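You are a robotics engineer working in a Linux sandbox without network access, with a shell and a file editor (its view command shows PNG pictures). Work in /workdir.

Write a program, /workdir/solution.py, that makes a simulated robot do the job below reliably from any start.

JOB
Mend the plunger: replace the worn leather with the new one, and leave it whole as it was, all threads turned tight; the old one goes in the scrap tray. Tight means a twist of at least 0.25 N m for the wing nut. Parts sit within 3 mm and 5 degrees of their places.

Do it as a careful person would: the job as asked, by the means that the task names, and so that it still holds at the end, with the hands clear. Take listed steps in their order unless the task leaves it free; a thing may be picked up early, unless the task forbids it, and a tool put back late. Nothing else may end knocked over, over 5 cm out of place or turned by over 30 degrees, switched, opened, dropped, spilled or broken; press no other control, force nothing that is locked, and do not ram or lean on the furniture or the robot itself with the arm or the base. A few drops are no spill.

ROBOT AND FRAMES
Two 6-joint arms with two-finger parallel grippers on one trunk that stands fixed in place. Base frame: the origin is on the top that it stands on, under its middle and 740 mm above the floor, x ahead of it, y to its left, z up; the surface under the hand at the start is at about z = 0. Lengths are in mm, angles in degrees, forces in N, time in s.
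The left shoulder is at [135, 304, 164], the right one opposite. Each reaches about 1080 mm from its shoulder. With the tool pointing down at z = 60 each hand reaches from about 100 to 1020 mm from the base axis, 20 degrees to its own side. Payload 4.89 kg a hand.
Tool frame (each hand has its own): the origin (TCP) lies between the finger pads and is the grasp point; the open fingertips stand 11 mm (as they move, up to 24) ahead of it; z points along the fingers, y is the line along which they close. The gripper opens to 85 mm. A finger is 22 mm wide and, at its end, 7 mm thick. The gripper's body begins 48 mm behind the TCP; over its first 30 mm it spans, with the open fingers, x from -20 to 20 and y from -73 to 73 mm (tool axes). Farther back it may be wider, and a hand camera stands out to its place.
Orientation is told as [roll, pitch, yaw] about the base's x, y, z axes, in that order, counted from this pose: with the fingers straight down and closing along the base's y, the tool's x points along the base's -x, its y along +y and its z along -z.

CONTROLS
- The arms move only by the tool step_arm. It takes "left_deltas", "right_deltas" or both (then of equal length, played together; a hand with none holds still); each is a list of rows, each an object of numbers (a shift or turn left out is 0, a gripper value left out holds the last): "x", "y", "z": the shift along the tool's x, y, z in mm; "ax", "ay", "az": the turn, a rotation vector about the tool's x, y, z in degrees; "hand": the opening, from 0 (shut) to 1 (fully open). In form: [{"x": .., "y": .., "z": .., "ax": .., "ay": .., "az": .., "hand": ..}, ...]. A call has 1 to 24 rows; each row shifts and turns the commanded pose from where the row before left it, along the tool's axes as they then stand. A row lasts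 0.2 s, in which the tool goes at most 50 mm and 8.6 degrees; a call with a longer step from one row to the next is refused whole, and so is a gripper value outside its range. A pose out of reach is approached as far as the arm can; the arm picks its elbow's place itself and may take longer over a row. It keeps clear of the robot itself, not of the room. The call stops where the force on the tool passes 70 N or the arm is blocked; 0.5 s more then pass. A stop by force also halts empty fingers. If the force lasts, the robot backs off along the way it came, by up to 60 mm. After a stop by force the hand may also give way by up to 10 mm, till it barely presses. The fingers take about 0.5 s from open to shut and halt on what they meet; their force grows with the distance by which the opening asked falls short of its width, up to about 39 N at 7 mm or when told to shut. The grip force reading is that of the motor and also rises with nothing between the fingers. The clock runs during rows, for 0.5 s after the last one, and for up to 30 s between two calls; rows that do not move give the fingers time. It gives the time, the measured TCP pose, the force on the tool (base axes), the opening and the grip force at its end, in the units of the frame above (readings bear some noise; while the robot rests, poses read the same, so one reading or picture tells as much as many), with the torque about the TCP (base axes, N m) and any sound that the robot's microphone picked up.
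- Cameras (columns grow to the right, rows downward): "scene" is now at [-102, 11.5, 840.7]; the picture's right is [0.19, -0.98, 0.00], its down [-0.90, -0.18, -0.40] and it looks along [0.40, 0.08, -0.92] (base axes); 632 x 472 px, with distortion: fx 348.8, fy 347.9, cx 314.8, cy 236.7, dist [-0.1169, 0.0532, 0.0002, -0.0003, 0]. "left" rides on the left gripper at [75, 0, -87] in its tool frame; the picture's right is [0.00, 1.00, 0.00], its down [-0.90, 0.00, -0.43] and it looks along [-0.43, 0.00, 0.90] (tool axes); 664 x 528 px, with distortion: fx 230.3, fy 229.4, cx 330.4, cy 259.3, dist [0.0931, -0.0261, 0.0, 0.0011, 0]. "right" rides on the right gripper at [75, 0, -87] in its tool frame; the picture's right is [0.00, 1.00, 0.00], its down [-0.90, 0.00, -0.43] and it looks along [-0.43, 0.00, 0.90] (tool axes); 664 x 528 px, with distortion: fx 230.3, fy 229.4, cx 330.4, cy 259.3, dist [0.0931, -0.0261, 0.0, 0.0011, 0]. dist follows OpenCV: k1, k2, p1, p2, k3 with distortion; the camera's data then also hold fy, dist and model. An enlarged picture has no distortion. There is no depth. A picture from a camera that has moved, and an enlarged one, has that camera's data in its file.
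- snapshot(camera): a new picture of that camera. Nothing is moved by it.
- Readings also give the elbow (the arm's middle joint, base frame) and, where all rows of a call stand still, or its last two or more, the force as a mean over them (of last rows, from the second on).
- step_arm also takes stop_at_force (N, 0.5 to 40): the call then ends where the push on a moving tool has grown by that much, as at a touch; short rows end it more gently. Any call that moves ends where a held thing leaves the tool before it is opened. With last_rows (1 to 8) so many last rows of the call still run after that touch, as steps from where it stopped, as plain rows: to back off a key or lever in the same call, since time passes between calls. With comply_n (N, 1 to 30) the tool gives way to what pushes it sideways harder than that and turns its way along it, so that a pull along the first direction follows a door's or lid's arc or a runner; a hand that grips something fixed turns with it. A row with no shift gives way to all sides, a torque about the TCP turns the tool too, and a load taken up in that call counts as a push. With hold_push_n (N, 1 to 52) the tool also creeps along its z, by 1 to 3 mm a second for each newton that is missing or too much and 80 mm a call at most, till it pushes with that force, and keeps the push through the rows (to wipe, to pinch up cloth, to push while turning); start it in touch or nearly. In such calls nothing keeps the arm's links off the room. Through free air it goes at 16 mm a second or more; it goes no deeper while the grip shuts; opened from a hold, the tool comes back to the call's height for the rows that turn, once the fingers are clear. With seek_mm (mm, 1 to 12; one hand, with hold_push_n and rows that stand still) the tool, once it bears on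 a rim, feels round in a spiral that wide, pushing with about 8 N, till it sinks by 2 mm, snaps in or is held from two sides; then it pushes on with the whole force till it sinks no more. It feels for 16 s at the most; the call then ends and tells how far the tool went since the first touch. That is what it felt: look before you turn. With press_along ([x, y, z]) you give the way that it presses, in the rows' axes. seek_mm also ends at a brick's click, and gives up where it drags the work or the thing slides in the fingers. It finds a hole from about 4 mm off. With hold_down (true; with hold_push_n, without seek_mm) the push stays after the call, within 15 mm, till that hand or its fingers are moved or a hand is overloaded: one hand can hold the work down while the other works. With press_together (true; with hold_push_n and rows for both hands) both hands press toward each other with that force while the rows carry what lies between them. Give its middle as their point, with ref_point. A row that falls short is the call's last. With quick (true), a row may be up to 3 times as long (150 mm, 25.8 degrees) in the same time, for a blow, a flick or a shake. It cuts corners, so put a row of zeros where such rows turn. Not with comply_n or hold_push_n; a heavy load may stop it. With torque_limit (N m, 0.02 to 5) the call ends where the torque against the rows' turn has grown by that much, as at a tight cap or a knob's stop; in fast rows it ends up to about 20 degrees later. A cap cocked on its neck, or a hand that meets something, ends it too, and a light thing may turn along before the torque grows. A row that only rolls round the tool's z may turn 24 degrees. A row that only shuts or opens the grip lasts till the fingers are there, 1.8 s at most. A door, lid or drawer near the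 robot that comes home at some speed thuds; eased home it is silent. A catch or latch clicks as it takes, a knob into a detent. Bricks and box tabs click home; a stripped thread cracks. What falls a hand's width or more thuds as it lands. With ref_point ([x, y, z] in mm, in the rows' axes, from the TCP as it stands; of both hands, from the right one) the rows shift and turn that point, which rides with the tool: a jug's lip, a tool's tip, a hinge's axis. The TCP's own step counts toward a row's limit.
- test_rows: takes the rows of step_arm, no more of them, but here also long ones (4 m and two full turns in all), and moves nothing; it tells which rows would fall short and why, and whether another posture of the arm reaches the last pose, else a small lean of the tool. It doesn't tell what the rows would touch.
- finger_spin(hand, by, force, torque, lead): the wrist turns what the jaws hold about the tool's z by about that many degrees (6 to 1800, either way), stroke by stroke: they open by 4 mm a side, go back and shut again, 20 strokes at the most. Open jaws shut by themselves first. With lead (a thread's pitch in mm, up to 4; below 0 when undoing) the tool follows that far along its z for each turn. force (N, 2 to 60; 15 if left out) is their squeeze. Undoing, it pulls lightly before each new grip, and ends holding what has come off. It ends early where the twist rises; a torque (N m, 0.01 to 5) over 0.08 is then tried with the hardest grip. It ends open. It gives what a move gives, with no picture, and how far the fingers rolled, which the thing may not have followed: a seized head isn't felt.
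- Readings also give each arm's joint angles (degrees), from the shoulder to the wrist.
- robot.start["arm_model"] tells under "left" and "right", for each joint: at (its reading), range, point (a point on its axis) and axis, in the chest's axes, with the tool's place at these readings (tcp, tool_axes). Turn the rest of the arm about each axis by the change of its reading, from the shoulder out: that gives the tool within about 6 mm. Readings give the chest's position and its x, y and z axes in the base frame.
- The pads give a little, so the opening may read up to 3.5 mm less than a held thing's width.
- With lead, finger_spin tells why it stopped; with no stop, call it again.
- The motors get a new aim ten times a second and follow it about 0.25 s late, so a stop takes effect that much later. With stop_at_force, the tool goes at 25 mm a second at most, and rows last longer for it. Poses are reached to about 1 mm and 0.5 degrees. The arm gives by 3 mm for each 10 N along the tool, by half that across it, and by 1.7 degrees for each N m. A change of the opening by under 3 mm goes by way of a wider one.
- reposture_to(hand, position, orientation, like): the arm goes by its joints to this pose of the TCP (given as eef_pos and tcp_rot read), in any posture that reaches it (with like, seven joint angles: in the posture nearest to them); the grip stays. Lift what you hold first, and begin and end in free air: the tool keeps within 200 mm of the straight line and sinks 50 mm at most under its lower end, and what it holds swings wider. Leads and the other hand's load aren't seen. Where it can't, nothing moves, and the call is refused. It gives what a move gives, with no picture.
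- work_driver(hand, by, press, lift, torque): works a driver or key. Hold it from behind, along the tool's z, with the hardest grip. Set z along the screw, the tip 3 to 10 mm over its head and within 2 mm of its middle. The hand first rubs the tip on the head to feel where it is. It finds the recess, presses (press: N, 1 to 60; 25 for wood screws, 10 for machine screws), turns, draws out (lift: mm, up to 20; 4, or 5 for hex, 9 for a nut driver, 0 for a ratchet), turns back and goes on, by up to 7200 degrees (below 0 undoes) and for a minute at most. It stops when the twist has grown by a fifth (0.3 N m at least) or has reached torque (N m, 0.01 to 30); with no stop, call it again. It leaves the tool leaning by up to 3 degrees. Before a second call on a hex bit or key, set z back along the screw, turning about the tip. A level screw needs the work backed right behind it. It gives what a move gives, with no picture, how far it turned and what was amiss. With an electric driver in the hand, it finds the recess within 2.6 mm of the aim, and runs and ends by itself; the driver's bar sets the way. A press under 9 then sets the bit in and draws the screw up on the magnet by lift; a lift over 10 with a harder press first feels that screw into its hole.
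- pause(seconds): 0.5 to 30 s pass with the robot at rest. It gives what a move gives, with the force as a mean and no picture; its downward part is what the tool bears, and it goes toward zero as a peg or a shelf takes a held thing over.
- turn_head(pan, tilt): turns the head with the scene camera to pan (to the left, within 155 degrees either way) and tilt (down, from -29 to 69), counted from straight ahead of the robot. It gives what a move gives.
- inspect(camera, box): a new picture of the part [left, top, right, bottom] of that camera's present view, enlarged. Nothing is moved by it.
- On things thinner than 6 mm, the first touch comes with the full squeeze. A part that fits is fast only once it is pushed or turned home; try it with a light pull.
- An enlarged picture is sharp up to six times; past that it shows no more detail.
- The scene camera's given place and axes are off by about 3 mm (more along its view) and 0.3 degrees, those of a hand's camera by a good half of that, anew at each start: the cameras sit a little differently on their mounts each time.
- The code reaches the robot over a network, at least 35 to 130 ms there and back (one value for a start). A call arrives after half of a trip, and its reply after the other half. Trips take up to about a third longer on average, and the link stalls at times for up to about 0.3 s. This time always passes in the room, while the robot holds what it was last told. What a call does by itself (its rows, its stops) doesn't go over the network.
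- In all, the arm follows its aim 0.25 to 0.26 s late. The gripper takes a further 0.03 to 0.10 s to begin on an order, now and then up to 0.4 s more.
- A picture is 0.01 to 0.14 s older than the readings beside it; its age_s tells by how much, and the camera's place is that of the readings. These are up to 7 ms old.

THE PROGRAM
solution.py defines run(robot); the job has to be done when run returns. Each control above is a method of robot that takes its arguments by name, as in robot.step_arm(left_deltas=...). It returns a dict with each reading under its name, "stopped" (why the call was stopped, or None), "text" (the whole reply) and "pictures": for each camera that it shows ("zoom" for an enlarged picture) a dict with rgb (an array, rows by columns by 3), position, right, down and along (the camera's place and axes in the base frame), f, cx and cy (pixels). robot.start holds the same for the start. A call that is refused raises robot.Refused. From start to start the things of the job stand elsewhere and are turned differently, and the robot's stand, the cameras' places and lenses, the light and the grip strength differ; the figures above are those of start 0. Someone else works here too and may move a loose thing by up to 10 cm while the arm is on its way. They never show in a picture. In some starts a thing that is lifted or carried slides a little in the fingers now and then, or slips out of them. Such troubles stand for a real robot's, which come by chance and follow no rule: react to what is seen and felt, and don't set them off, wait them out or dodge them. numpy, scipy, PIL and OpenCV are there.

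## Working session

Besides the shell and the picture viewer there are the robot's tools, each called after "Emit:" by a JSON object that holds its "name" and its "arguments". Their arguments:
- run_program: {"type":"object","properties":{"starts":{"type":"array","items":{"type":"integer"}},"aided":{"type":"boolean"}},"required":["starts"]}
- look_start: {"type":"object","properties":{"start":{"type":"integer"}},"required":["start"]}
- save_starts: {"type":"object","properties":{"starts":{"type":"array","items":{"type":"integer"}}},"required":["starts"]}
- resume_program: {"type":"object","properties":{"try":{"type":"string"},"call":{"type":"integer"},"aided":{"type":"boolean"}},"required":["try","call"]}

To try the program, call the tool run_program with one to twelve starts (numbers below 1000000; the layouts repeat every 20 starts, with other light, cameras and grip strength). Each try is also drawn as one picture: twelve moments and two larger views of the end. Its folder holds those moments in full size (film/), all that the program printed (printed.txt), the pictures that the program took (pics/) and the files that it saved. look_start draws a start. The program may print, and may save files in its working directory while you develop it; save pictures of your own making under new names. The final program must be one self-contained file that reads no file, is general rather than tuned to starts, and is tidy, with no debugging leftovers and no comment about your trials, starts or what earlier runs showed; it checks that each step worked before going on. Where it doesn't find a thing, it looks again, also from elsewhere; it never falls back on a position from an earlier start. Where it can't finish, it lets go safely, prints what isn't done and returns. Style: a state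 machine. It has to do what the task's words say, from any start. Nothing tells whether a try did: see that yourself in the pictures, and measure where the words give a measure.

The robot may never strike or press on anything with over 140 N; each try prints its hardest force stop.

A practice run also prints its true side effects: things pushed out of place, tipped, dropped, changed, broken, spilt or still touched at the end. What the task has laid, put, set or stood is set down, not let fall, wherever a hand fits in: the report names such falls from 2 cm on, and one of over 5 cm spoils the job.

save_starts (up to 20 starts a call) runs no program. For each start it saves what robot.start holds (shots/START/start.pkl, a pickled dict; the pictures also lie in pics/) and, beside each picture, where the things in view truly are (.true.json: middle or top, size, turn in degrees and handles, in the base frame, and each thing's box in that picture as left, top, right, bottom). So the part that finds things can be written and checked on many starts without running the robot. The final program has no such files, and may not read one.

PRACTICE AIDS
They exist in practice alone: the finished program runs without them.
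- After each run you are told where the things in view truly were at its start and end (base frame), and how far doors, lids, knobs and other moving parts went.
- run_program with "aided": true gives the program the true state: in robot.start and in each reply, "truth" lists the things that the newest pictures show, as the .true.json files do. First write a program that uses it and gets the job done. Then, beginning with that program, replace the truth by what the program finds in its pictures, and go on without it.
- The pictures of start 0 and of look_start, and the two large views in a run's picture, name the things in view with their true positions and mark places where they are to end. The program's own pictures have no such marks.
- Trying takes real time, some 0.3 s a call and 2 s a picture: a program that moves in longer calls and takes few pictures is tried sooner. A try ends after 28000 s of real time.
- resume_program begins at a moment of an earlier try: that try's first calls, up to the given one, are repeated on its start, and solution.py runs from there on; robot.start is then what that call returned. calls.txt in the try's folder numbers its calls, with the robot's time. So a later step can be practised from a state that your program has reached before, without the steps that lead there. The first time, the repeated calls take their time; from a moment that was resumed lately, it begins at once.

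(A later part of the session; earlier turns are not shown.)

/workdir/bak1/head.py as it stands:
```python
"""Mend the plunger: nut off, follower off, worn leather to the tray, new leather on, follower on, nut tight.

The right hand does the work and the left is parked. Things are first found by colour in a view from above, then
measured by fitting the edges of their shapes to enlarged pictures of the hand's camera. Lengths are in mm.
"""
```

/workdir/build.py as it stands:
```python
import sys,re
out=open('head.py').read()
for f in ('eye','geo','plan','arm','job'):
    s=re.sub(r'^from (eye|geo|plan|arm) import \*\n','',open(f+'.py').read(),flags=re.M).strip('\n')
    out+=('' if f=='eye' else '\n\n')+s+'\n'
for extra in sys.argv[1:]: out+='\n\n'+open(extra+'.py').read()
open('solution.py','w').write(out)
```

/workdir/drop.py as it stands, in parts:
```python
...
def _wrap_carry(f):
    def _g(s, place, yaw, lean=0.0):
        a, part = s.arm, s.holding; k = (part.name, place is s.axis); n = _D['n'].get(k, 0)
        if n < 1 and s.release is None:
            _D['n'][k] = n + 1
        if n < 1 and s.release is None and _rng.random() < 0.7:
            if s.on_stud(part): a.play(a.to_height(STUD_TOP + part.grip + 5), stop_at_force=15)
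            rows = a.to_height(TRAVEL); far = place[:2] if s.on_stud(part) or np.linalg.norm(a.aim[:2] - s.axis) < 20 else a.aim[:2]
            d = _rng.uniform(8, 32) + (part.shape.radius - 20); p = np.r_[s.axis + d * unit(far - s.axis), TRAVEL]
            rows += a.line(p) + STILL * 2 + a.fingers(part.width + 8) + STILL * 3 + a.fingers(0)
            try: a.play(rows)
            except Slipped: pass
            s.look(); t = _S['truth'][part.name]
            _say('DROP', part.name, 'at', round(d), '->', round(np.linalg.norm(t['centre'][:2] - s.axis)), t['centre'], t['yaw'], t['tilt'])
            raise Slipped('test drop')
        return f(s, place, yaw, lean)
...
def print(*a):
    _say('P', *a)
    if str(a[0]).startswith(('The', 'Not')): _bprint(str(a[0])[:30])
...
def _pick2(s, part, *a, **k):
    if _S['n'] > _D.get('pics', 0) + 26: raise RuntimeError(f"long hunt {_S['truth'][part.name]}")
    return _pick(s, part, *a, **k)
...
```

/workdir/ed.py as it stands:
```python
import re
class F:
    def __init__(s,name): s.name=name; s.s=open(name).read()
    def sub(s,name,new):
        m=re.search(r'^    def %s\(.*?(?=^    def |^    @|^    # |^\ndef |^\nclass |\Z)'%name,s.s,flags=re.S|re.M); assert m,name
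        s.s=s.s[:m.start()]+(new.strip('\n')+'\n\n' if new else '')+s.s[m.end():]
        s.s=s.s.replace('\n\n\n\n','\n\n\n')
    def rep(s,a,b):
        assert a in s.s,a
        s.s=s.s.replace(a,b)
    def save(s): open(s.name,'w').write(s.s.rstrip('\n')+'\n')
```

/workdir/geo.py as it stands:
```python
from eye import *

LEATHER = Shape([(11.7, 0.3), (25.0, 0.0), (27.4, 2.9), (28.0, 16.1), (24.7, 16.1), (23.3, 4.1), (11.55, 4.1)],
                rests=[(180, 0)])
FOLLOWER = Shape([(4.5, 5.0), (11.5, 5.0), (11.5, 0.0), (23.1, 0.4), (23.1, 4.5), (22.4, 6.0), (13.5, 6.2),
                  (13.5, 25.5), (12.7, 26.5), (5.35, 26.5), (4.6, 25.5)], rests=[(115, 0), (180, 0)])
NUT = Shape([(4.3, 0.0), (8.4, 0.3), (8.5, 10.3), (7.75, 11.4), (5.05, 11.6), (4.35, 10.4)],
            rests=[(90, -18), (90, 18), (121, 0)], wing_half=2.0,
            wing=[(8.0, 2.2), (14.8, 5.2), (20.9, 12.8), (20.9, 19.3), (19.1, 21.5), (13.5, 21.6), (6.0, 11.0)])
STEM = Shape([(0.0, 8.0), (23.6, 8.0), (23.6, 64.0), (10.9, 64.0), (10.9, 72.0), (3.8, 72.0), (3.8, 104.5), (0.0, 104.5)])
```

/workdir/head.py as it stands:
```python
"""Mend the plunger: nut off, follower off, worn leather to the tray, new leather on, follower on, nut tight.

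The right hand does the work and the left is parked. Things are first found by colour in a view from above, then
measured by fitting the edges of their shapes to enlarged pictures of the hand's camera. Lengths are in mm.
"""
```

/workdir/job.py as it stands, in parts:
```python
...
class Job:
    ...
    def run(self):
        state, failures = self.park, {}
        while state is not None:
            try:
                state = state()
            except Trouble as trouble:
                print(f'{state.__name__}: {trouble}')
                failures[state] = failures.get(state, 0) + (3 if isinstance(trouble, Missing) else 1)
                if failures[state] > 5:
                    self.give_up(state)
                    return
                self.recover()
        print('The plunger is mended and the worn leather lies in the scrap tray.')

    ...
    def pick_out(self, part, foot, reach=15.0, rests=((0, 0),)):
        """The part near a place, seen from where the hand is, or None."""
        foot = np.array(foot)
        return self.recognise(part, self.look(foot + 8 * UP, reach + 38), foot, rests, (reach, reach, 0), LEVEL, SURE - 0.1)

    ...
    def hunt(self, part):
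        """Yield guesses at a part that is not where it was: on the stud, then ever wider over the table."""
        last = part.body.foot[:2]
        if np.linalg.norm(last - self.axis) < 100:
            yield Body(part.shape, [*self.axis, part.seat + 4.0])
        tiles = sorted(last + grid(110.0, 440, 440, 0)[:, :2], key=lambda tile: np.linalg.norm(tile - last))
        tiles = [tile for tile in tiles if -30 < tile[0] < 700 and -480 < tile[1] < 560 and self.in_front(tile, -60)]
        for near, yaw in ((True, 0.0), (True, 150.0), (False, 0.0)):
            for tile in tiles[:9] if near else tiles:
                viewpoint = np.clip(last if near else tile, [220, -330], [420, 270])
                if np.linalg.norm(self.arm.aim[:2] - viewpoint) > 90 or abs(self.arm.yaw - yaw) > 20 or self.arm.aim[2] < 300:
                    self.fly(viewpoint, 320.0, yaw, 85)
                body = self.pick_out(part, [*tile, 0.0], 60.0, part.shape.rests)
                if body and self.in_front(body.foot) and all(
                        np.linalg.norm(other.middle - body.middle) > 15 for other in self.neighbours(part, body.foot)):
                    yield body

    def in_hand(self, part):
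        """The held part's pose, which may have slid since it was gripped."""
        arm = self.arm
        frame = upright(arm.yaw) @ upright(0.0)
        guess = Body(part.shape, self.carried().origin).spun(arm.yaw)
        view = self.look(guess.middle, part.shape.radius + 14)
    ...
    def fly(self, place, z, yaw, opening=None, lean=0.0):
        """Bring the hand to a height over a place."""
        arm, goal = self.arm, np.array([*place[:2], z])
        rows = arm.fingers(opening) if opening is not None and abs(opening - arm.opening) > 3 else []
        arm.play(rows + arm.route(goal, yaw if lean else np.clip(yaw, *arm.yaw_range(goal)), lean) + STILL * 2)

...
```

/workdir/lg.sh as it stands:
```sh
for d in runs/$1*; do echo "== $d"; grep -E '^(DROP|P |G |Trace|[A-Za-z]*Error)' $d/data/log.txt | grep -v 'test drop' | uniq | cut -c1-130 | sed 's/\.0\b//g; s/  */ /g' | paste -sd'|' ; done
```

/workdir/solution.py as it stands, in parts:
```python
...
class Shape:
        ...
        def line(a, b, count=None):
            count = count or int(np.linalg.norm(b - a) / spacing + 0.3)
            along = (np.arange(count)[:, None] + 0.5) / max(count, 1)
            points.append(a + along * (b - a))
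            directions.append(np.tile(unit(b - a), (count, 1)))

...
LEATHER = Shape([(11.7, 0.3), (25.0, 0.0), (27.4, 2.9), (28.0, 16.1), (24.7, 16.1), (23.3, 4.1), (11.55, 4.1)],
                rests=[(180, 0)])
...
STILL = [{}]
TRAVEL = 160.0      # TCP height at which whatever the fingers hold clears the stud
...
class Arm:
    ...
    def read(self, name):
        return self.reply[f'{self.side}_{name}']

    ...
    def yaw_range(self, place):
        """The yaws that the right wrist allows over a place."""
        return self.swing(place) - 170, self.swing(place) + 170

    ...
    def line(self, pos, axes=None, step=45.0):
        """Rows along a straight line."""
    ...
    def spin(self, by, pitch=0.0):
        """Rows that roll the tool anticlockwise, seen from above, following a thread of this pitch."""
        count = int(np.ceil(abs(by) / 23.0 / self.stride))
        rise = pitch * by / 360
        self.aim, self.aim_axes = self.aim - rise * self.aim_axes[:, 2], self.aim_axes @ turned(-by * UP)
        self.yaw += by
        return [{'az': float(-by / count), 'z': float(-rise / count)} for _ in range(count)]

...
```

Emit:
{"name": "run_program", "arguments": {"starts": [122,123,124,125,126,127,128,129,130,131,132,133], "aided": true}}

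```text
start 122: the program ran to its end; ended at 414 s after 251 calls; force stops 0; side effects: none; picture: runs/026_start122/film.png
truly, at the start (base frame, mm): new leather middle [122.0, 126.0, 8.0], turned 6.0 degrees; follower middle [200.0, 0.0, 81.0], turned -90.0 degrees; worn leather middle [200.0, 0.0, 72.0], turned -90.0 degrees; scrap tray top [278.0, -271.0, 4.0], turned -69.0 degrees; leaflet middle [473.0, 85.0, 133.0], turned -80.0 degrees; pump barrel middle [562.0, 430.0, 140.0], turned -55.0 degrees
truly, at the end (base frame, mm): new leather middle [200.0, 1.0, 72.0], turned 4.0 degrees; follower middle [199.0, 0.0, 81.0], turned -94.0 degrees; wing nut middle [200.0, 0.0, 105.0], turned 126.0 degrees; worn leather middle [279.0, -275.0, 12.0], turned -92.0 degrees; scrap tray top [278.0, -271.0, 4.0], turned -69.0 degrees; scrap tray middle [278.0, -271.0, 11.0], turned -69.0 degrees; woven grip middle [3.0, -311.0, 28.0], turned -64.0 degrees
The plunger is mended and the worn leather lies in the scrap tray.

start 123: the program ran to its end; ended at 532 s after 302 calls; force stops 0; side effects: none; picture: runs/026_start123/film.png
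truly, at the start (base frame, mm): new leather middle [282.0, 34.0, 8.0], turned 23.0 degrees; scrap tray top [220.0, -160.0, 4.0], turned -95.0 degrees; pump barrel middle [562.0, 480.0, 140.0], turned -55.0 degrees; leaflet middle [546.0, 44.0, 133.0], turned -74.0 degrees
truly, at the end (base frame, mm): new leather middle [201.0, 50.0, 72.0], turned 21.0 degrees; follower middle [200.0, 51.0, 81.0], turned -116.0 degrees; wing nut middle [200.0, 50.0, 105.0], turned -59.0 degrees; worn leather middle [222.0, -160.0, 12.0], turned -90.0 degrees; scrap tray top [220.0, -160.0, 4.0], turned -95.0 degrees; scrap tray middle [220.0, -160.0, 11.0], turned -95.0 degrees; woven grip middle [10.0, -270.0, 28.0], turned -77.0 degrees; leaflet middle [546.0, 44.0, 133.0], turned -74.0 degrees
lay_follower: the part slipped out of the fingers
fit_follower: the part slipped out of the fingers
The plunger is mended and the worn leather lies in the scrap tray.

start 124: the program ran to its end; ended at 412 s after 250 calls; force stops 0; side effects: none; picture: runs/026_start124/film.png
truly, at the start (base frame, mm): new leather middle [354.0, 318.0, 8.0], turned 145.0 degrees; follower middle [300.0, 150.0, 81.0], turned -90.0 degrees; wing nut middle [300.0, 150.0, 105.0], turned -90.0 degrees; worn leather middle [300.0, 150.0, 72.0], turned -90.0 degrees; scrap tray top [251.0, -24.0, 4.0], turned -58.0 degrees; leaflet middle [595.0, 58.0, 133.0], turned -106.0 degrees; pump barrel middle [662.0, 580.0, 140.0], turned -55.0 degrees; scrap tray middle [251.0, -24.0, 11.0], turned -58.0 degrees
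truly, at the end (base frame, mm): new leather middle [300.0, 151.0, 72.0], turned 143.0 degrees; follower middle [300.0, 149.0, 81.0], turned -94.0 degrees; wing nut middle [300.0, 150.0, 105.0], turned 118.0 degrees; worn leather middle [254.0, -25.0, 12.0], turned -90.0 degrees; scrap tray top [251.0, -24.0, 4.0], turned -58.0 degrees; scrap tray middle [251.0, -24.0, 11.0], turned -58.0 degrees; woven grip middle [110.0, -170.0, 28.0], turned -77.0 degrees; leaflet middle [595.0, 58.0, 133.0], turned -106.0 degrees
The plunger is mended and the worn leather lies in the scrap tray.

start 125: the program ran to its end; ended at 413 s after 246 calls; force stops 0; side effects: none; picture: runs/026_start125/film.png
truly, at the start (base frame, mm): new leather middle [260.0, 250.0, 8.0], turned -178.0 degrees; follower middle [250.0, 100.0, 81.0], turned -90.0 degrees; wing nut middle [250.0, 100.0, 105.0], turned -90.0 degrees; worn leather middle [250.0, 100.0, 72.0], turned -90.0 degrees; scrap tray top [334.0, -115.0, 4.0], turned -59.0 degrees; pump barrel middle [612.0, 530.0, 140.0], turned -55.0 degrees; leaflet middle [597.0, 106.0, 133.0], turned -107.0 degrees; scrap tray middle [334.0, -115.0, 11.0], turned -59.0 degrees
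truly, at the end (base frame, mm): new leather middle [250.0, 100.0, 72.0], turned -180.0 degrees; follower middle [250.0, 100.0, 81.0], turned -94.0 degrees; wing nut middle [250.0, 100.0, 105.0], turned 117.0 degrees; worn leather middle [337.0, -118.0, 12.0], turned -90.0 degrees; scrap tray top [334.0, -115.0, 4.0], turned -59.0 degrees; scrap tray middle [334.0, -115.0, 11.0], turned -59.0 degrees; leaflet middle [597.0, 106.0, 133.0], turned -107.0 degrees; woven grip middle [60.0, -220.0, 28.0], turned -77.0 degrees
The plunger is mended and the worn leather lies in the scrap tray.

start 126: the program ran to its end; ended at 435 s after 260 calls; force stops 0; side effects: none; picture: runs/026_start126/film.png
truly, at the start (base frame, mm): new leather middle [243.0, 346.0, 8.0], turned -78.0 degrees; follower middle [300.0, 100.0, 81.0], turned -90.0 degrees; wing nut middle [300.0, 100.0, 105.0], turned -90.0 degrees; worn leather middle [300.0, 100.0, 72.0], turned -90.0 degrees; scrap tray top [291.0, -105.0, 4.0], turned -115.0 degrees; pump barrel middle [662.0, 530.0, 140.0], turned -55.0 degrees; leaflet middle [515.0, 122.0, 133.0], turned -90.0 degrees
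truly, at the end (base frame, mm): new leather middle [299.0, 100.0, 72.0], turned -81.0 degrees; follower middle [301.0, 100.0, 81.0], turned -94.0 degrees; wing nut middle [300.0, 100.0, 105.0], turned 112.0 degrees; worn leather middle [294.0, -106.0, 12.0], turned -90.0 degrees; scrap tray top [291.0, -105.0, 4.0], turned -115.0 degrees; scrap tray middle [291.0, -105.0, 11.0], turned -115.0 degrees; woven grip middle [110.0, -220.0, 28.0], turned -77.0 degrees; leaflet middle [515.0, 122.0, 133.0], turned -90.0 degrees
The plunger is mended and the worn leather lies in the scrap tray.

start 127: the program ran to its end; ended at 397 s after 236 calls; force stops 0; side effects: none; picture: runs/026_start127/film.png
truly, at the start (base frame, mm): new leather middle [325.0, 174.0, 8.0], turned -163.0 degrees; follower middle [300.0, 0.0, 81.0], turned -90.0 degrees; wing nut middle [300.0, 0.0, 105.0], turned -90.0 degrees; worn leather middle [300.0, 0.0, 72.0], turned -90.0 degrees; scrap tray top [370.0, -153.0, 4.0], turned -64.0 degrees; leaflet middle [620.0, -78.0, 133.0], turned -104.0 degrees; pump barrel middle [662.0, 430.0, 140.0], turned -55.0 degrees; scrap tray middle [370.0, -153.0, 11.0], turned -64.0 degrees
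truly, at the end (base frame, mm): new leather middle [300.0, 0.0, 72.0], turned -165.0 degrees; follower middle [301.0, 0.0, 81.0], turned -93.0 degrees; wing nut middle [300.0, 0.0, 105.0], turned 108.0 degrees; worn leather middle [373.0, -155.0, 12.0], turned -90.0 degrees; scrap tray top [370.0, -153.0, 4.0], turned -64.0 degrees; scrap tray middle [370.0, -153.0, 11.0], turned -64.0 degrees; leaflet middle [620.0, -78.0, 133.0], turned -104.0 degrees; woven grip middle [116.0, -310.0, 28.0], turned -68.0 degrees
The plunger is mended and the worn leather lies in the scrap tray.

start 128: the program ran to its end; ended at 576 s after 332 calls; force stops 0; side effects: none; picture: runs/026_start128/film.png
truly, at the start (base frame, mm): new leather middle [484.0, 18.0, 8.0], turned 67.0 degrees; follower middle [300.0, 0.0, 81.0], turned -90.0 degrees; wing nut middle [300.0, 0.0, 105.0], turned -90.0 degrees; worn leather middle [300.0, 0.0, 72.0], turned -90.0 degrees; scrap tray top [286.0, -215.0, 4.0], turned -105.0 degrees; leaflet middle [679.0, 5.0, 133.0], turned -82.0 degrees
truly, at the end (base frame, mm): new leather middle [300.0, 0.0, 72.0], turned 62.0 degrees; follower middle [300.0, 0.0, 81.0], turned -50.0 degrees; wing nut middle [300.0, 0.0, 105.0], turned 88.0 degrees; worn leather middle [289.0, -218.0, 12.0], turned -100.0 degrees; scrap tray top [286.0, -215.0, 4.0], turned -105.0 degrees; scrap tray middle [286.0, -215.0, 11.0], turned -105.0 degrees; woven grip middle [116.0, -310.0, 28.0], turned -68.0 degrees
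lay_follower: the part slipped out of the fingers
fit_follower: the part slipped out of the fingers
The plunger is mended and the worn leather lies in the scrap tray.

start 129: the program ran to its end; ended at 429 s after 261 calls; force stops 0; side effects: none; picture: runs/026_start129/film.png
truly, at the start (base frame, mm): new leather middle [390.0, 358.0, 8.0], turned -19.0 degrees; follower middle [300.0, 150.0, 81.0], turned -90.0 degrees; wing nut middle [300.0, 150.0, 105.0], turned -90.0 degrees; worn leather middle [300.0, 150.0, 72.0], turned -90.0 degrees; scrap tray top [261.0, -22.0, 4.0], turned -123.0 degrees; pump barrel middle [662.0, 580.0, 140.0], turned -55.0 degrees; leaflet middle [597.0, 79.0, 133.0], turned -100.0 degrees; scrap tray middle [261.0, -22.0, 11.0], turned -123.0 degrees
truly, at the end (base frame, mm): new leather middle [300.0, 150.0, 72.0], turned -21.0 degrees; follower middle [300.0, 151.0, 81.0], turned -94.0 degrees; wing nut middle [300.0, 150.0, 105.0], turned 113.0 degrees; worn leather middle [264.0, -25.0, 12.0], turned -90.0 degrees; scrap tray top [261.0, -22.0, 4.0], turned -123.0 degrees; scrap tray middle [261.0, -22.0, 11.0], turned -123.0 degrees; woven grip middle [110.0, -170.0, 28.0], turned -77.0 degrees; leaflet middle [597.0, 79.0, 133.0], turned -100.0 degrees
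The plunger is mended and the worn leather lies in the scrap tray.

start 130: the program ran to its end; ended at 416 s after 244 calls; force stops 0; side effects: none; picture: runs/026_start130/film.png
truly, at the start (base frame, mm): new leather middle [348.0, 160.0, 8.0], turned 53.0 degrees; pump barrel middle [612.0, 480.0, 140.0], turned -55.0 degrees; leaflet middle [555.0, 122.0, 133.0], turned -106.0 degrees
truly, at the end (base frame, mm): new leather middle [250.0, 49.0, 72.0], turned 51.0 degrees; follower middle [250.0, 50.0, 81.0], turned -102.0 degrees; wing nut middle [250.0, 50.0, 105.0], turned 125.0 degrees; worn leather middle [171.0, -122.0, 12.0], turned -90.0 degrees; scrap tray top [168.0, -121.0, 4.0], turned -88.0 degrees; scrap tray middle [168.0, -121.0, 11.0], turned -88.0 degrees; woven grip middle [60.0, -270.0, 28.0], turned -77.0 degrees
The plunger is mended and the worn leather lies in the scrap tray.

start 131: the program ran to its end; ended at 425 s after 247 calls; force stops 0; side effects: none; picture: runs/026_start131/film.png
truly, at the start (base frame, mm): new leather middle [292.0, 185.0, 8.0], turned -87.0 degrees; follower middle [300.0, 50.0, 81.0], turned -90.0 degrees; wing nut middle [300.0, 50.0, 105.0], turned -90.0 degrees; worn leather middle [300.0, 50.0, 72.0], turned -90.0 degrees; scrap tray top [341.0, -209.0, 4.0], turned -85.0 degrees; pump barrel middle [662.0, 480.0, 140.0], turned -55.0 degrees; leaflet middle [612.0, -3.0, 133.0], turned -107.0 degrees; scrap tray middle [341.0, -209.0, 11.0], turned -85.0 degrees
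truly, at the end (base frame, mm): new leather middle [300.0, 50.0, 72.0], turned -89.0 degrees; follower middle [300.0, 50.0, 81.0], turned -94.0 degrees; wing nut middle [300.0, 50.0, 105.0], turned 115.0 degrees; worn leather middle [342.0, -211.0, 12.0], turned -90.0 degrees; scrap tray top [341.0, -209.0, 4.0], turned -85.0 degrees; scrap tray middle [341.0, -209.0, 11.0], turned -85.0 degrees; woven grip middle [110.0, -270.0, 28.0], turned -77.0 degrees; leaflet middle [612.0, -3.0, 133.0], turned -107.0 degrees
The plunger is mended and the worn leather lies in the scrap tray.

start 132: the program ran to its end; ended at 414 s after 253 calls; force stops 0; side effects: none; picture: runs/026_start132/film.png
truly, at the start (base frame, mm): new leather middle [203.0, 261.0, 8.0], turned -117.0 degrees; follower middle [250.0, 150.0, 81.0], turned -90.0 degrees; wing nut middle [250.0, 150.0, 105.0], turned -90.0 degrees; worn leather middle [250.0, 150.0, 72.0], turned -90.0 degrees; scrap tray top [178.0, -15.0, 4.0], turned -112.0 degrees; leaflet middle [598.0, 115.0, 133.0], turned -82.0 degrees; pump barrel middle [612.0, 580.0, 140.0], turned -55.0 degrees
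truly, at the end (base frame, mm): new leather middle [250.0, 150.0, 72.0], turned -118.0 degrees; follower middle [250.0, 150.0, 81.0], turned -93.0 degrees; wing nut middle [250.0, 150.0, 105.0], turned 128.0 degrees; worn leather middle [180.0, -17.0, 12.0], turned -89.0 degrees; scrap tray top [178.0, -15.0, 4.0], turned -112.0 degrees; scrap tray middle [178.0, -15.0, 11.0], turned -112.0 degrees; woven grip middle [60.0, -170.0, 28.0], turned -77.0 degrees
The plunger is mended and the worn leather lies in the scrap tray.

start 133: the program ran to its end; ended at 416 s after 256 calls; force stops 0; side effects: none; picture: runs/026_start133/film.png
truly, at the start (base frame, mm): new leather middle [347.0, 54.0, 8.0], turned 77.0 degrees; follower middle [250.0, 0.0, 81.0], turned -90.0 degrees; worn leather middle [250.0, 0.0, 72.0], turned -90.0 degrees; scrap tray top [198.0, -174.0, 4.0], turned -95.0 degrees; leaflet middle [558.0, -94.0, 133.0], turned -101.0 degrees; pump barrel middle [612.0, 430.0, 140.0], turned -55.0 degrees
truly, at the end (base frame, mm): new leather middle [250.0, 1.0, 72.0], turned 75.0 degrees; follower middle [250.0, 0.0, 81.0], turned -90.0 degrees; wing nut middle [250.0, 0.0, 105.0], turned 120.0 degrees; worn leather middle [197.0, -175.0, 12.0], turned -90.0 degrees; scrap tray top [198.0, -174.0, 4.0], turned -95.0 degrees; scrap tray middle [198.0, -174.0, 11.0], turned -95.0 degrees; woven grip middle [93.0, -263.0, 28.0], turned -54.0 degrees; leaflet middle [558.0, -94.0, 133.0], turned -101.0 degrees
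The plunger is mended and the worn leather lies in the scrap tray.
```

```bash
cd /workdir; for s in 123 128; do grep -v '^  S' runs/026_start$s/data/log.txt | sed 's/\.0\b//g; s/  */ /g; s/ e\[[^]]*\]//' | cut -c1-200 | grep -B3 -A1 '^P .*slipped'; bash lg.sh 026_start$s; done
```

```text
== runs/026_start123

== runs/026_start128
```

```bash
cd /workdir && for s in 123 128; do echo == $s; grep -v '^  S' runs/026_start$s/data/log.txt | sed 's/\.0\b//g; s/  */ /g; s/ e\[[^]]*\]//' | cut -c1-210 | grep -B2 -A2 'left the tool'; grep '^G' runs/026_start$s/data/log.txt; done
```

```text
== 123
M 170 close_on<grip<take<lay_aside<lay_follower [199.7, 49.8, 107.1] y124 F[-0.8, -0.1, 0.6] T0 o26.9 
M 172 carry<lay_aside<lay_follower [199.9, 50.2, 147.8] y124 F[0.1, -0.4, -1.1] T-0.02 o26.9 ([200, 50, 122], -90, 0) 
M 175 fly<carry<lay_aside<lay_follower [296.9, 166.5, 159.4] y124 F[-0.5, -0.3, -0.3] T-0.03 o0.2 ([309, 179, 13], -114, 0) stopped in row 8 (right hand): the held thing left the tool; the comma heard: thud
M 177 recover [296.9, 166.5, 159.4] y124 F[0.1, 0.6, -0.5] T0.03 o0.2 ([309, 179, 13], -114, 0) 
M 178 let_go<recover [297.2, 166.9, 199.1] y124 F[0.3, -0.1, 1.2] T-0.03 o45.1 
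--
M 276 settle<grip<slide_on<fit_follower [297.5, 165.4, 37.9] y169 F[0.6, 0.3, 0.8] T-0.02 o45.2 
M 278 close_on<grip<slide_on<fit_follower [297.4, 165.3, 38] y169 F[0.1, -0.3, -0.1] T0 o26.5 
M 280 fly<carry<slide_on<fit_follower [237.3, 91.7, 162.3] y169 F[0.8, -0.1, 0.2] T0.01 o0.2 ([300, 175, 13], -113, 0) stopped in row 7 (right hand): the held thing left the tool; the comma 
M 282 recover [237.9, 92.7, 161.4] y169 F[-0.5, -0.1, 1.1] T0 o0.2 ([300, 175, 13], -113, 0) 
M 283 let_go<recover [238.3, 93.5, 202.5] y169 F[0.3, -0.6, 0.1] T0 o45.2 
== 128
M 176 close_on<grip<take<lay_aside<lay_follower [299.6, -0.2, 106.8] y90 F[0.1, 0.4, 0.8] T0.03 o26.7 
M 179 carry<lay_aside<lay_follower [300, -1.6, 146.7] y90 F[0.2, 0.6, -1.5] T-0.02 o26.7 ([300, -2, 121], -90, 0) 
M 181 fly<carry<lay_aside<lay_follower [418.5, -64.5, 162.9] y90 F[-0.8, -0.3, -1.1] T0.02 o0.4 ([563, -49, 13], -33, 0) stopped in row 7 (right hand): the held thing left the tool; the comma heard: thud
M 182 recover [418.5, -64.5, 162.9] y90 F[0.3, 0.7, -0.3] T0 o0.4 ([563, -49, 13], -33, 0) 
M 184 let_go<recover [418.6, -64.2, 201.3] y90 F[0, -0.1, 0.8] T0 o44.6 
--
M 306 settle<grip<slide_on<fit_follower [411.6, -66.4, 38.1] y0 F[-0.5, -0.1, -0.9] T-0.01 o44.9 
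M 308 close_on<grip<slide_on<fit_follower [411.6, -66.4, 38.2] y0 F[0.2, -0.4, -0.5] T-0.02 o26.7 
M 309 fly<carry<slide_on<fit_follower [334.2, -20, 160.3] y0 F[0.3, -0.1, -0.4] T0.02 o0.1 ([412, -62, 13], -46, 0) stopped in row 7 (right hand): the held thing left the tool; the comma 
M 311 recover [335.1, -20.3, 159.9] y0 F[0.4, -1.1, 0.6] T-0.01 o0.1 ([412, -62, 13], -46, 0) 
M 312 let_go<recover [334.3, -20.2, 201] y0 F[0.2, 0.3, -0.2] T-0.02 o44.5 
```

```bash
cd /workdir && sed -i "s/+ 26: raise/+ 70: raise/" drop.py && python - <<'E'
s=open('/workdir/drop.py').read()
s=s.replace("rows += a.line(p) + STILL","rows += a.spin(np.clip(a.yaw, *a.yaw_range(p)) - a.yaw) + a.line(p) + STILL")
open('/workdir/drop.py','w').write(s)
E
python build.py && cp solution.py sol_v2.py && python build.py dev drop
```

```text
(no output)
```

Emit:
{"name": "run_program", "arguments": {"starts": [134,135,136,137,138,139], "aided": true}}

```text
start 134: the program ran to its end; ended at 952 s after 477 calls; force stops 0; side effects: none; picture: runs/027_start134/film.png
truly, at the start (base frame, mm): new leather middle [267.0, 232.0, 8.0], turned -55.0 degrees; scrap tray top [278.0, -82.0, 4.0], turned -123.0 degrees; pump barrel middle [562.0, 480.0, 140.0], turned -55.0 degrees; leaflet middle [553.0, 86.0, 133.0], turned -75.0 degrees; scrap tray middle [278.0, -82.0, 11.0], turned -123.0 degrees
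truly, at the end (base frame, mm): new leather middle [200.0, 50.0, 72.0], turned -54.0 degrees; follower middle [200.0, 50.0, 81.0], turned -119.0 degrees; wing nut middle [200.0, 50.0, 105.0], turned -62.0 degrees; worn leather middle [278.0, -82.0, 12.0], turned -90.0 degrees; scrap tray top [278.0, -82.0, 4.0], turned -123.0 degrees; scrap tray middle [278.0, -82.0, 11.0], turned -123.0 degrees; leaflet middle [553.0, 86.0, 133.0], turned -75.0 degrees
The plunger is mended and the

start 135: the program ran to its end; ended at 576 s after 329 calls; force stops 0; side effects: none; picture: runs/027_start135/film.png
truly, at the start (base frame, mm): new leather middle [257.0, 363.0, 8.0], turned -87.0 degrees; follower middle [300.0, 100.0, 81.0], turned -90.0 degrees; wing nut middle [300.0, 100.0, 105.0], turned -90.0 degrees; worn leather middle [300.0, 100.0, 72.0], turned -90.0 degrees; scrap tray top [264.0, -52.0, 4.0], turned -117.0 degrees; pump barrel middle [662.0, 530.0, 140.0], turned -55.0 degrees; leaflet middle [591.0, 95.0, 133.0], turned -92.0 degrees; scrap tray middle [264.0, -52.0, 11.0], turned -117.0 degrees
truly, at the end (base frame, mm): new leather middle [300.0, 100.0, 72.0], turned -90.0 degrees; follower middle [301.0, 100.0, 81.0], turned -94.0 degrees; wing nut middle [300.0, 100.0, 105.0], turned -66.0 degrees; worn leather middle [265.0, -51.0, 12.0], turned -90.0 degrees; scrap tray top [264.0, -52.0, 4.0], turned -117.0 degrees; scrap tray middle [264.0, -52.0, 11.0], turned -117.0 degrees; woven grip middle [110.0, -220.0, 28.0], turned -77.0 degrees; leaflet middle [591.0, 95.0, 133.0], turned -92.0 degrees
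The plunger is mended and the

start 136: the program ran to its end; ended at 572 s after 316 calls; force stops 0; side effects: plunger leather on the floor; picture: runs/027_start136/film.png
truly, at the start (base frame, mm): new leather middle [128.0, 146.0, 8.0], turned -92.0 degrees; follower middle [250.0, 50.0, 81.0], turned -90.0 degrees; worn leather middle [250.0, 50.0, 72.0], turned -90.0 degrees; scrap tray top [274.0, -190.0, 4.0], turned -119.0 degrees; pump barrel middle [612.0, 480.0, 140.0], turned -55.0 degrees; leaflet middle [502.0, 34.0, 133.0], turned -94.0 degrees
truly, at the end (base frame, mm): follower middle [175.0, -80.0, 13.0], turned -108.0 degrees; wing nut middle [249.0, 181.0, 11.0], turned 51.0 degrees; worn leather middle [277.0, -192.0, 12.0], turned 65.0 degrees; scrap tray top [274.0, -190.0, 4.0], turned -119.0 degrees; leaflet middle [502.0, 34.0, 133.0], turned -94.0 degrees; pump barrel middle [612.0, 480.0, 140.0], turned -55.0 degrees
CRASH RuntimeError("the new leather is nowhere to be seen {'name': 'new leather', 'centre': [805.0, 498.0,

start 137: the program ran to its end; ended at 1143 s after 565 calls; force stops 0; side effects: none; picture: runs/027_start137/film.png
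truly, at the start (base frame, mm): new leather middle [206.0, 298.0, 8.0], turned 64.0 degrees; follower middle [250.0, 50.0, 81.0], turned -90.0 degrees; wing nut middle [250.0, 50.0, 105.0], turned -90.0 degrees; worn leather middle [250.0, 50.0, 72.0], turned -90.0 degrees; scrap tray top [251.0, -228.0, 4.0], turned -70.0 degrees; leaflet middle [508.0, -50.0, 133.0], turned -93.0 degrees; pump barrel middle [612.0, 480.0, 140.0], turned -55.0 degrees; scrap tray middle [251.0, -228.0, 11.0], turned -70.0 degrees
truly, at the end (base frame, mm): new leather middle [251.0, 50.0, 72.0], turned 62.0 degrees; follower middle [250.0, 50.0, 81.0], turned -71.0 degrees; wing nut middle [250.0, 50.0, 105.0], turned -65.0 degrees; worn leather middle [254.0, -231.0, 12.0], turned -90.0 degrees; scrap tray top [251.0, -228.0, 4.0], turned -70.0 degrees; scrap tray middle [251.0, -228.0, 11.0], turned -70.0 degrees; woven grip middle [60.0, -270.0, 28.0], turned -77.0 degrees; leaflet middle [508.0, -50.0, 133.0], turned -93.0 degrees
The plunger is mended and the

start 138: the program ran to its end; ended at 780 s after 246 calls; force stops 0; side effects: none; picture: runs/027_start138/film.png
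truly, at the start (base frame, mm): new leather middle [394.0, 193.0, 8.0], turned -51.0 degrees; follower middle [300.0, 100.0, 81.0], turned -90.0 degrees; wing nut middle [300.0, 100.0, 105.0], turned -90.0 degrees; worn leather middle [300.0, 100.0, 72.0], turned -90.0 degrees; scrap tray top [326.0, -172.0, 4.0], turned -100.0 degrees; pump barrel middle [662.0, 530.0, 140.0], turned -55.0 degrees; leaflet middle [611.0, 133.0, 133.0], turned -72.0 degrees; scrap tray middle [326.0, -172.0, 11.0], turned -100.0 degrees
truly, at the end (base frame, mm): new leather middle [394.0, 193.0, 8.0], turned -51.0 degrees; follower middle [300.0, 100.0, 81.0], turned -90.0 degrees; wing nut middle [276.0, 100.0, 91.0], turned 89.0 degrees; worn leather middle [300.0, 100.0, 72.0], turned -90.0 degrees; scrap tray top [326.0, -172.0, 4.0], turned -100.0 degrees
CRASH RuntimeError("long hunt {'name': 'wing nut', 'centre': [276.0, 100.0, 91.0], 'size': [42.0, 17.0, 22

start 139: the program ran to its end; ended at 1331 s after 570 calls; force stops 0; side effects: none; picture: runs/027_start139/film.png
truly, at the start (base frame, mm): new leather middle [401.0, 230.0, 8.0], turned -21.0 degrees; follower middle [300.0, 150.0, 81.0], turned -90.0 degrees; wing nut middle [300.0, 150.0, 105.0], turned -90.0 degrees; worn leather middle [300.0, 150.0, 72.0], turned -90.0 degrees; scrap tray top [252.0, -125.0, 4.0], turned -118.0 degrees; leaflet middle [601.0, 74.0, 133.0], turned -79.0 degrees; pump barrel middle [662.0, 580.0, 140.0], turned -55.0 degrees; scrap tray middle [252.0, -125.0, 11.0], turned -118.0 degrees
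truly, at the end (base frame, mm): new leather middle [300.0, 150.0, 72.0], turned -108.0 degrees; follower middle [300.0, 150.0, 81.0], turned -126.0 degrees; wing nut middle [275.0, 150.0, 91.0], turned 89.0 degrees; worn leather middle [255.0, -127.0, 12.0], turned -99.0 degrees; scrap tray top [252.0, -125.0, 4.0], turned -118.0 degrees; scrap tray middle [252.0, -125.0, 11.0], turned -118.0 degrees; woven grip middle [110.0, -170.0, 28.0], turned -77.0 degrees
CRASH RuntimeError("long hunt {'name': 'wing nut', 'centre': [275.0, 150.0, 91.0], 'size': [42.0, 17.0, 22
```

```bash
cd /workdir; bash lg.sh 027 | sed 's/ w \([0-9]*\)\.[0-9]*/ w\1/g; s/|G stood at[^|]*//g' | cut -c1-1500; grep -h 'DROP wing' runs/02[1-7]*/data/log.txt | sed 's/\.0\b//g' | sort -k5 -n | cut -c15- | paste -sd'|'
```

```text
== runs/027_start134
DROP wing nut at 33 -> 189 [389, 41, 8] 64 90|G wing nut tilt 91 lean [-0.1, 0.1, -26.7] release 0 w40|P lay_nut: the fingers did not close on the wing nut|DROP follower at 23 -> 224 [171, 272, 13] -114 0|DROP new leather at 40 -> 124 [245, 166, 8] -52 0|DROP wing nut at 15 -> 97 [296, 63, 7] -105 121|G wing nut tilt 122 lean [0, -0.1, -105.4] release 0 w20|G closed 20.5|G wing nut tilt 123 lean [0.1, -29.9, -31.3] release 65 w41|G closed 41.9|P The plunger is mended and the worn leather lies in the scrap tray.
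== runs/027_start135
DROP wing nut at 32 -> 175 [137, 164, 7] 16 121|G wing nut tilt 122 lean [0, -0.1, -73.3] release 32 w41|G closed 41.9|G wing nut tilt 122 lean [0, -29.8, -74.9] release 65 w41|G closed 42|P The plunger is mended and the worn leather lies in the scrap tray.
== runs/027_start136
DROP follower at 30 -> 139 [164, -59, 13] -108 0|DROP worn leather at 31 -> 96 [222, -42, 8] 12 0|DROP new leather at 21 -> 652 [15, 658, 28] -108 90|Traceback (most recent call last):|RuntimeError: the new leather is nowhere to be seen {'name': 'new leather', 'centre': [805, 498, -732], 'size': [56, 56,
== runs/027_start137
DROP follower at 26 -> 277 [31, 220, 18] -99 115|P fit_follower: there was no room to grip the follower|G follower tilt 116 lean [-0.3, -29.6, -144.4] release 65 w45|G closed 45.9|DROP wing nut at 29 -> 80 [296, 116, 8] -106 112|G wing nut tilt 118 lean [-0.2, 0, -109.9] release 0 w20|G closed 18.3|G wing nut tilt 120 lean [0.1, -30, 176.7] release 65 w41|G closed 42.3|P The plunger is mended and the worn leather lies in the scrap tray.
== runs/027_start138
DROP wing nut at 23 -> 24 [276, 100, 91] 89 0|Traceback (most recent call last):|RuntimeError: long hunt {'name': 'wing nut', 'centre': [276, 100, 91], 'size': [42, 17, 22], 'yaw': 89, 'tilt': 0, '
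== runs/027_start139
DROP worn leather at 21 -> 164 [276, -12, 8] -147 0|DROP new leather at 32 -> 120 [419, 168, 8] -163 180|G new leather tilt 179 lean [0, -40.1, 77.4] release 65 w55|G closed 55.5|DROP follower at 14 -> 82 [306, 232, 13] 82 180|G new leather tilt 20 lean [-0.2, 0.1, -4.6] release 2 w56|G closed 56.2|P fit_leather: the part slipped out of the fingers|G new leather tilt 179 lean [0.2, -40.1, 141.3] release 65 w55|G closed 55.6|G follower tilt 180 lean [-0.2, -29.8, -71.7] release 35 w45|G closed 46.2|G follower tilt 116 lean [-0.2, -9.8, -160.3] release 65 w45|G closed 45.7|P fit_follower: the part slipped out of the fingers|DROP wing nut at 25 -> 25 [275, 150, 91] 89 0|Traceback (most recent call last):|RuntimeError: long hunt {'name': 'wing nut', 'centre': [275, 150, 91], 'size': [42, 17, 22], 'yaw': 89, 'tilt': 0, '
at 15 -> 97 [296, 63, 7] -105 121|at 15 from axis -> 85 [215, 1, 7] 80 121|at 16 -> 88 [212, 147, 7] 105 121|at 17 -> 89 [371, 96, 7] -52 121|at 19 -> 135 [204, -135, 11] 87 0|at 21 -> 88 [240, 214, 11] -93 0|at 23 -> 24 [276, 100, 91] 89 0|at 24 -> 29 [276, -12, 19] 54 0|at 25 -> 22 [279, 105, 91] 88 11|at 25 -> 25 [275, 150, 91] 89 0|at 28 -> 38 [293, 113, 19] 143 0|at 29 -> 142 [376, -65, 8] 47 90|at 29 -> 80 [296, 116, 8] -106 112|at 32 -> 175 [137, 164, 7] 16 121|at 32 from axis -> 209 [457, -28, 7] 2 121|at 33 -> 189 [389, 41, 8] 64 90|at 36 from axis -> 103 [239, -95, 11] 22 0|at 55 from axis -> 176 [214, 225, 8] -100 90|at 66 from axis -> 86 [336, 102, 11] 89 0|at 80 from axis -> 98 [202, 101, 11] 89 0|at 84 from axis -> 102 [198, 97, 11] 93 0|at 85 from axis -> 99 [201, 151, 11] 85 0|at 99 from axis -> 106 [356, 98, 11] 88 0|at 100 from axis -> 109 [191, 100, 11] 89 0|at 108 from axis -> 112 [362, 97, 11] 87 0|at 110 from axis ->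 111 [189, 101, 11] 94 0|at 110 from axis -> 123 [177, -1, 11] 83 0|at 114 from axis -> 116 [184, 148, 11] 85 0|at 114 from axis -> 122 [211, -121, 11] 22 0|at 115 from axis -> 115 [185, -3, 11] 83 0|at 115 from axis -> 116 [184, 103, 11] 94 0|at 116 from axis -> 114 [186, 150, 11] 84 0|at 118 from axis -> 116 [184, 1, 11] 83 0
```

```bash
cd /workdir && python - <<'E'
from ed import *
f=F('job.py')
f.rep('''then ever wider over the table."""''','''ever wider over the table, on the leather."""''')
f.rep('''                    yield body

''','''                    yield body
        self.fly(self.axis, TRAVEL, 0.0, 85)
        body = self.pick_out(part, [*self.axis, self.new.seat + LEATHER.height], 30.0, part.shape.rests)
        if body:
            yield body

''')
f.rep("            except Trouble as trouble:\n                print(f'{state.__name__}","            except (Trouble, self.robot.Refused) as trouble:\n                print(f'{state.__name__}")
f.save()
E
python build.py; awk 'length>120{print FILENAME":"FNR": "length}' solution.py | wc -l; awk 'length>120{print FNR": "$0}' solution.py | cut -c1-200; grep -h -o 'heard: .*' runs/026*/data/log.txt | sort | uniq -c
```

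```text
25
208:         offset = steps[1:-1][best[1]] + 0.25 * (after - before) / np.maximum(2 * here - before - after, 1e-6) * peaks[best]
302:         body = max((body.spun(angle) for angle in range(-24, 25, 3)), key=lambda b: agreement(view, b, others, blur=0.4)[0])
315: STEM = Shape([(0.0, 8.0), (23.6, 8.0), (23.6, 64.0), (10.9, 64.0), (10.9, 72.0), (3.8, 72.0), (3.8, 104.5), (0.0, 104.5)])
331:         beyond = abs((points[..., :2] - self.middle) @ np.array([heading(self.yaw), heading(self.yaw + 90)]).T) - self.size / 2
341:         self.places = np.dstack(np.meshgrid(np.arange(0, 760, self.CELL), np.arange(-520, 700, self.CELL), indexing='ij'))
373:             scores = cv2.filter2D(signal.astype(np.float32), -1, kernel / kernel[kernel > 0].sum(), borderType=cv2.BORDER_CONSTANT)
434:         self.offset = np.linalg.norm(away) * np.sin(np.arctan2(away[1], away[0]) - np.radians(self.read('joint angles')[0]))
506:         if np.linalg.norm(pos[:2] - self.aim[:2]) > 15 or abs(yaw - self.yaw) > 20 or axes[:, 2] @ self.aim_axes[:, 2] < 0.99:
512:             rows += self.spin(np.clip(self.yaw, *self.yaw_range(over)) - self.yaw) + self.line(over) + self.spin(yaw - self.yaw)
522:             return 'would fall short' not in self.robot.test_rows(**{f'{self.side}_deltas': trial.route(pos, yaw, lean)})['text']
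632:     half = [(x, y, z) for x in (-11, 0, 11) for y, z in ((side, tip), (side + 7, tip), (side + 20, -3), (side + 31, -25))]
698:                 known = [self.plate, self.tray, Block(self.new.body.origin, 0.0, radius=28.0), self.leaflet or self.tray]
714:         self.mount += CAMERA_AXES @ np.mean([(middle - place) @ view.tool for view, place in zip(views, places)], axis=0)
915:         return View(self.robot.inspect(camera='right', box=box)['pictures']['zoom'], arm.pos, arm.axes, arm.opening, self.mount)
919:         arm.play(arm.to_height(viewpoint[2]) + arm.spin(-arm.yaw) + arm.line(viewpoint, upright(0.0)) + arm.fingers(85) + STILL)
933:         ring = body.origin + np.array([[*(radius * heading(angle)), height] for angle in range(0, 360, 6)]) @ body.axes.T
955:         return self.recognise(part, self.look(foot + 8 * UP, reach + 38), foot, rests, (reach, reach, 0), LEVEL, SURE - 0.1)
1007:         places += [np.array([*(body.foot[:2] * (1 - share) + self.axis * share), TRAVEL]) for share in (0, 0.2, 0.4, 0.6)]
1027:                 if np.linalg.norm(self.arm.aim[:2] - viewpoint) > 90 or abs(self.arm.yaw - yaw) > 20 or self.arm.aim[2] < 300:
1070:         return self.leaflet.gap(place[:2] - 110 * ahead) > 110 + margin and (self.leaflet.middle - place[:2]) @ ahead > 40 + margin
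1092:         blocks = [*self.clutter, self.plate, Block(self.axis, 66.0, radius=28.0), Block(self.axis, STUD_TOP, radius=5.0)]
1120:         room = np.min([np.maximum(block.gap(points) - radii, 3 * (under - block.height)) for block in blocks], axis=(0, -1))
1158:         for yaw, lean, aside, sign in product(np.arange(*self.arm.yaw_range(foot), 15.0), (-40, -20, 0, 20, 40), (-9, 0, 9), (-1, 1)):
1186:         spots = [self.axis + distance * heading(angle) for distance in (115, 130, 150, 175) for angle in range(0, 360, 10)]
1221:             grip = next((grip for grip in self.awkward_grips(part)[:150] if arm.reaches(grip.goal, grip.yaw, grip.lean)), None)
      2 heard: thud
```

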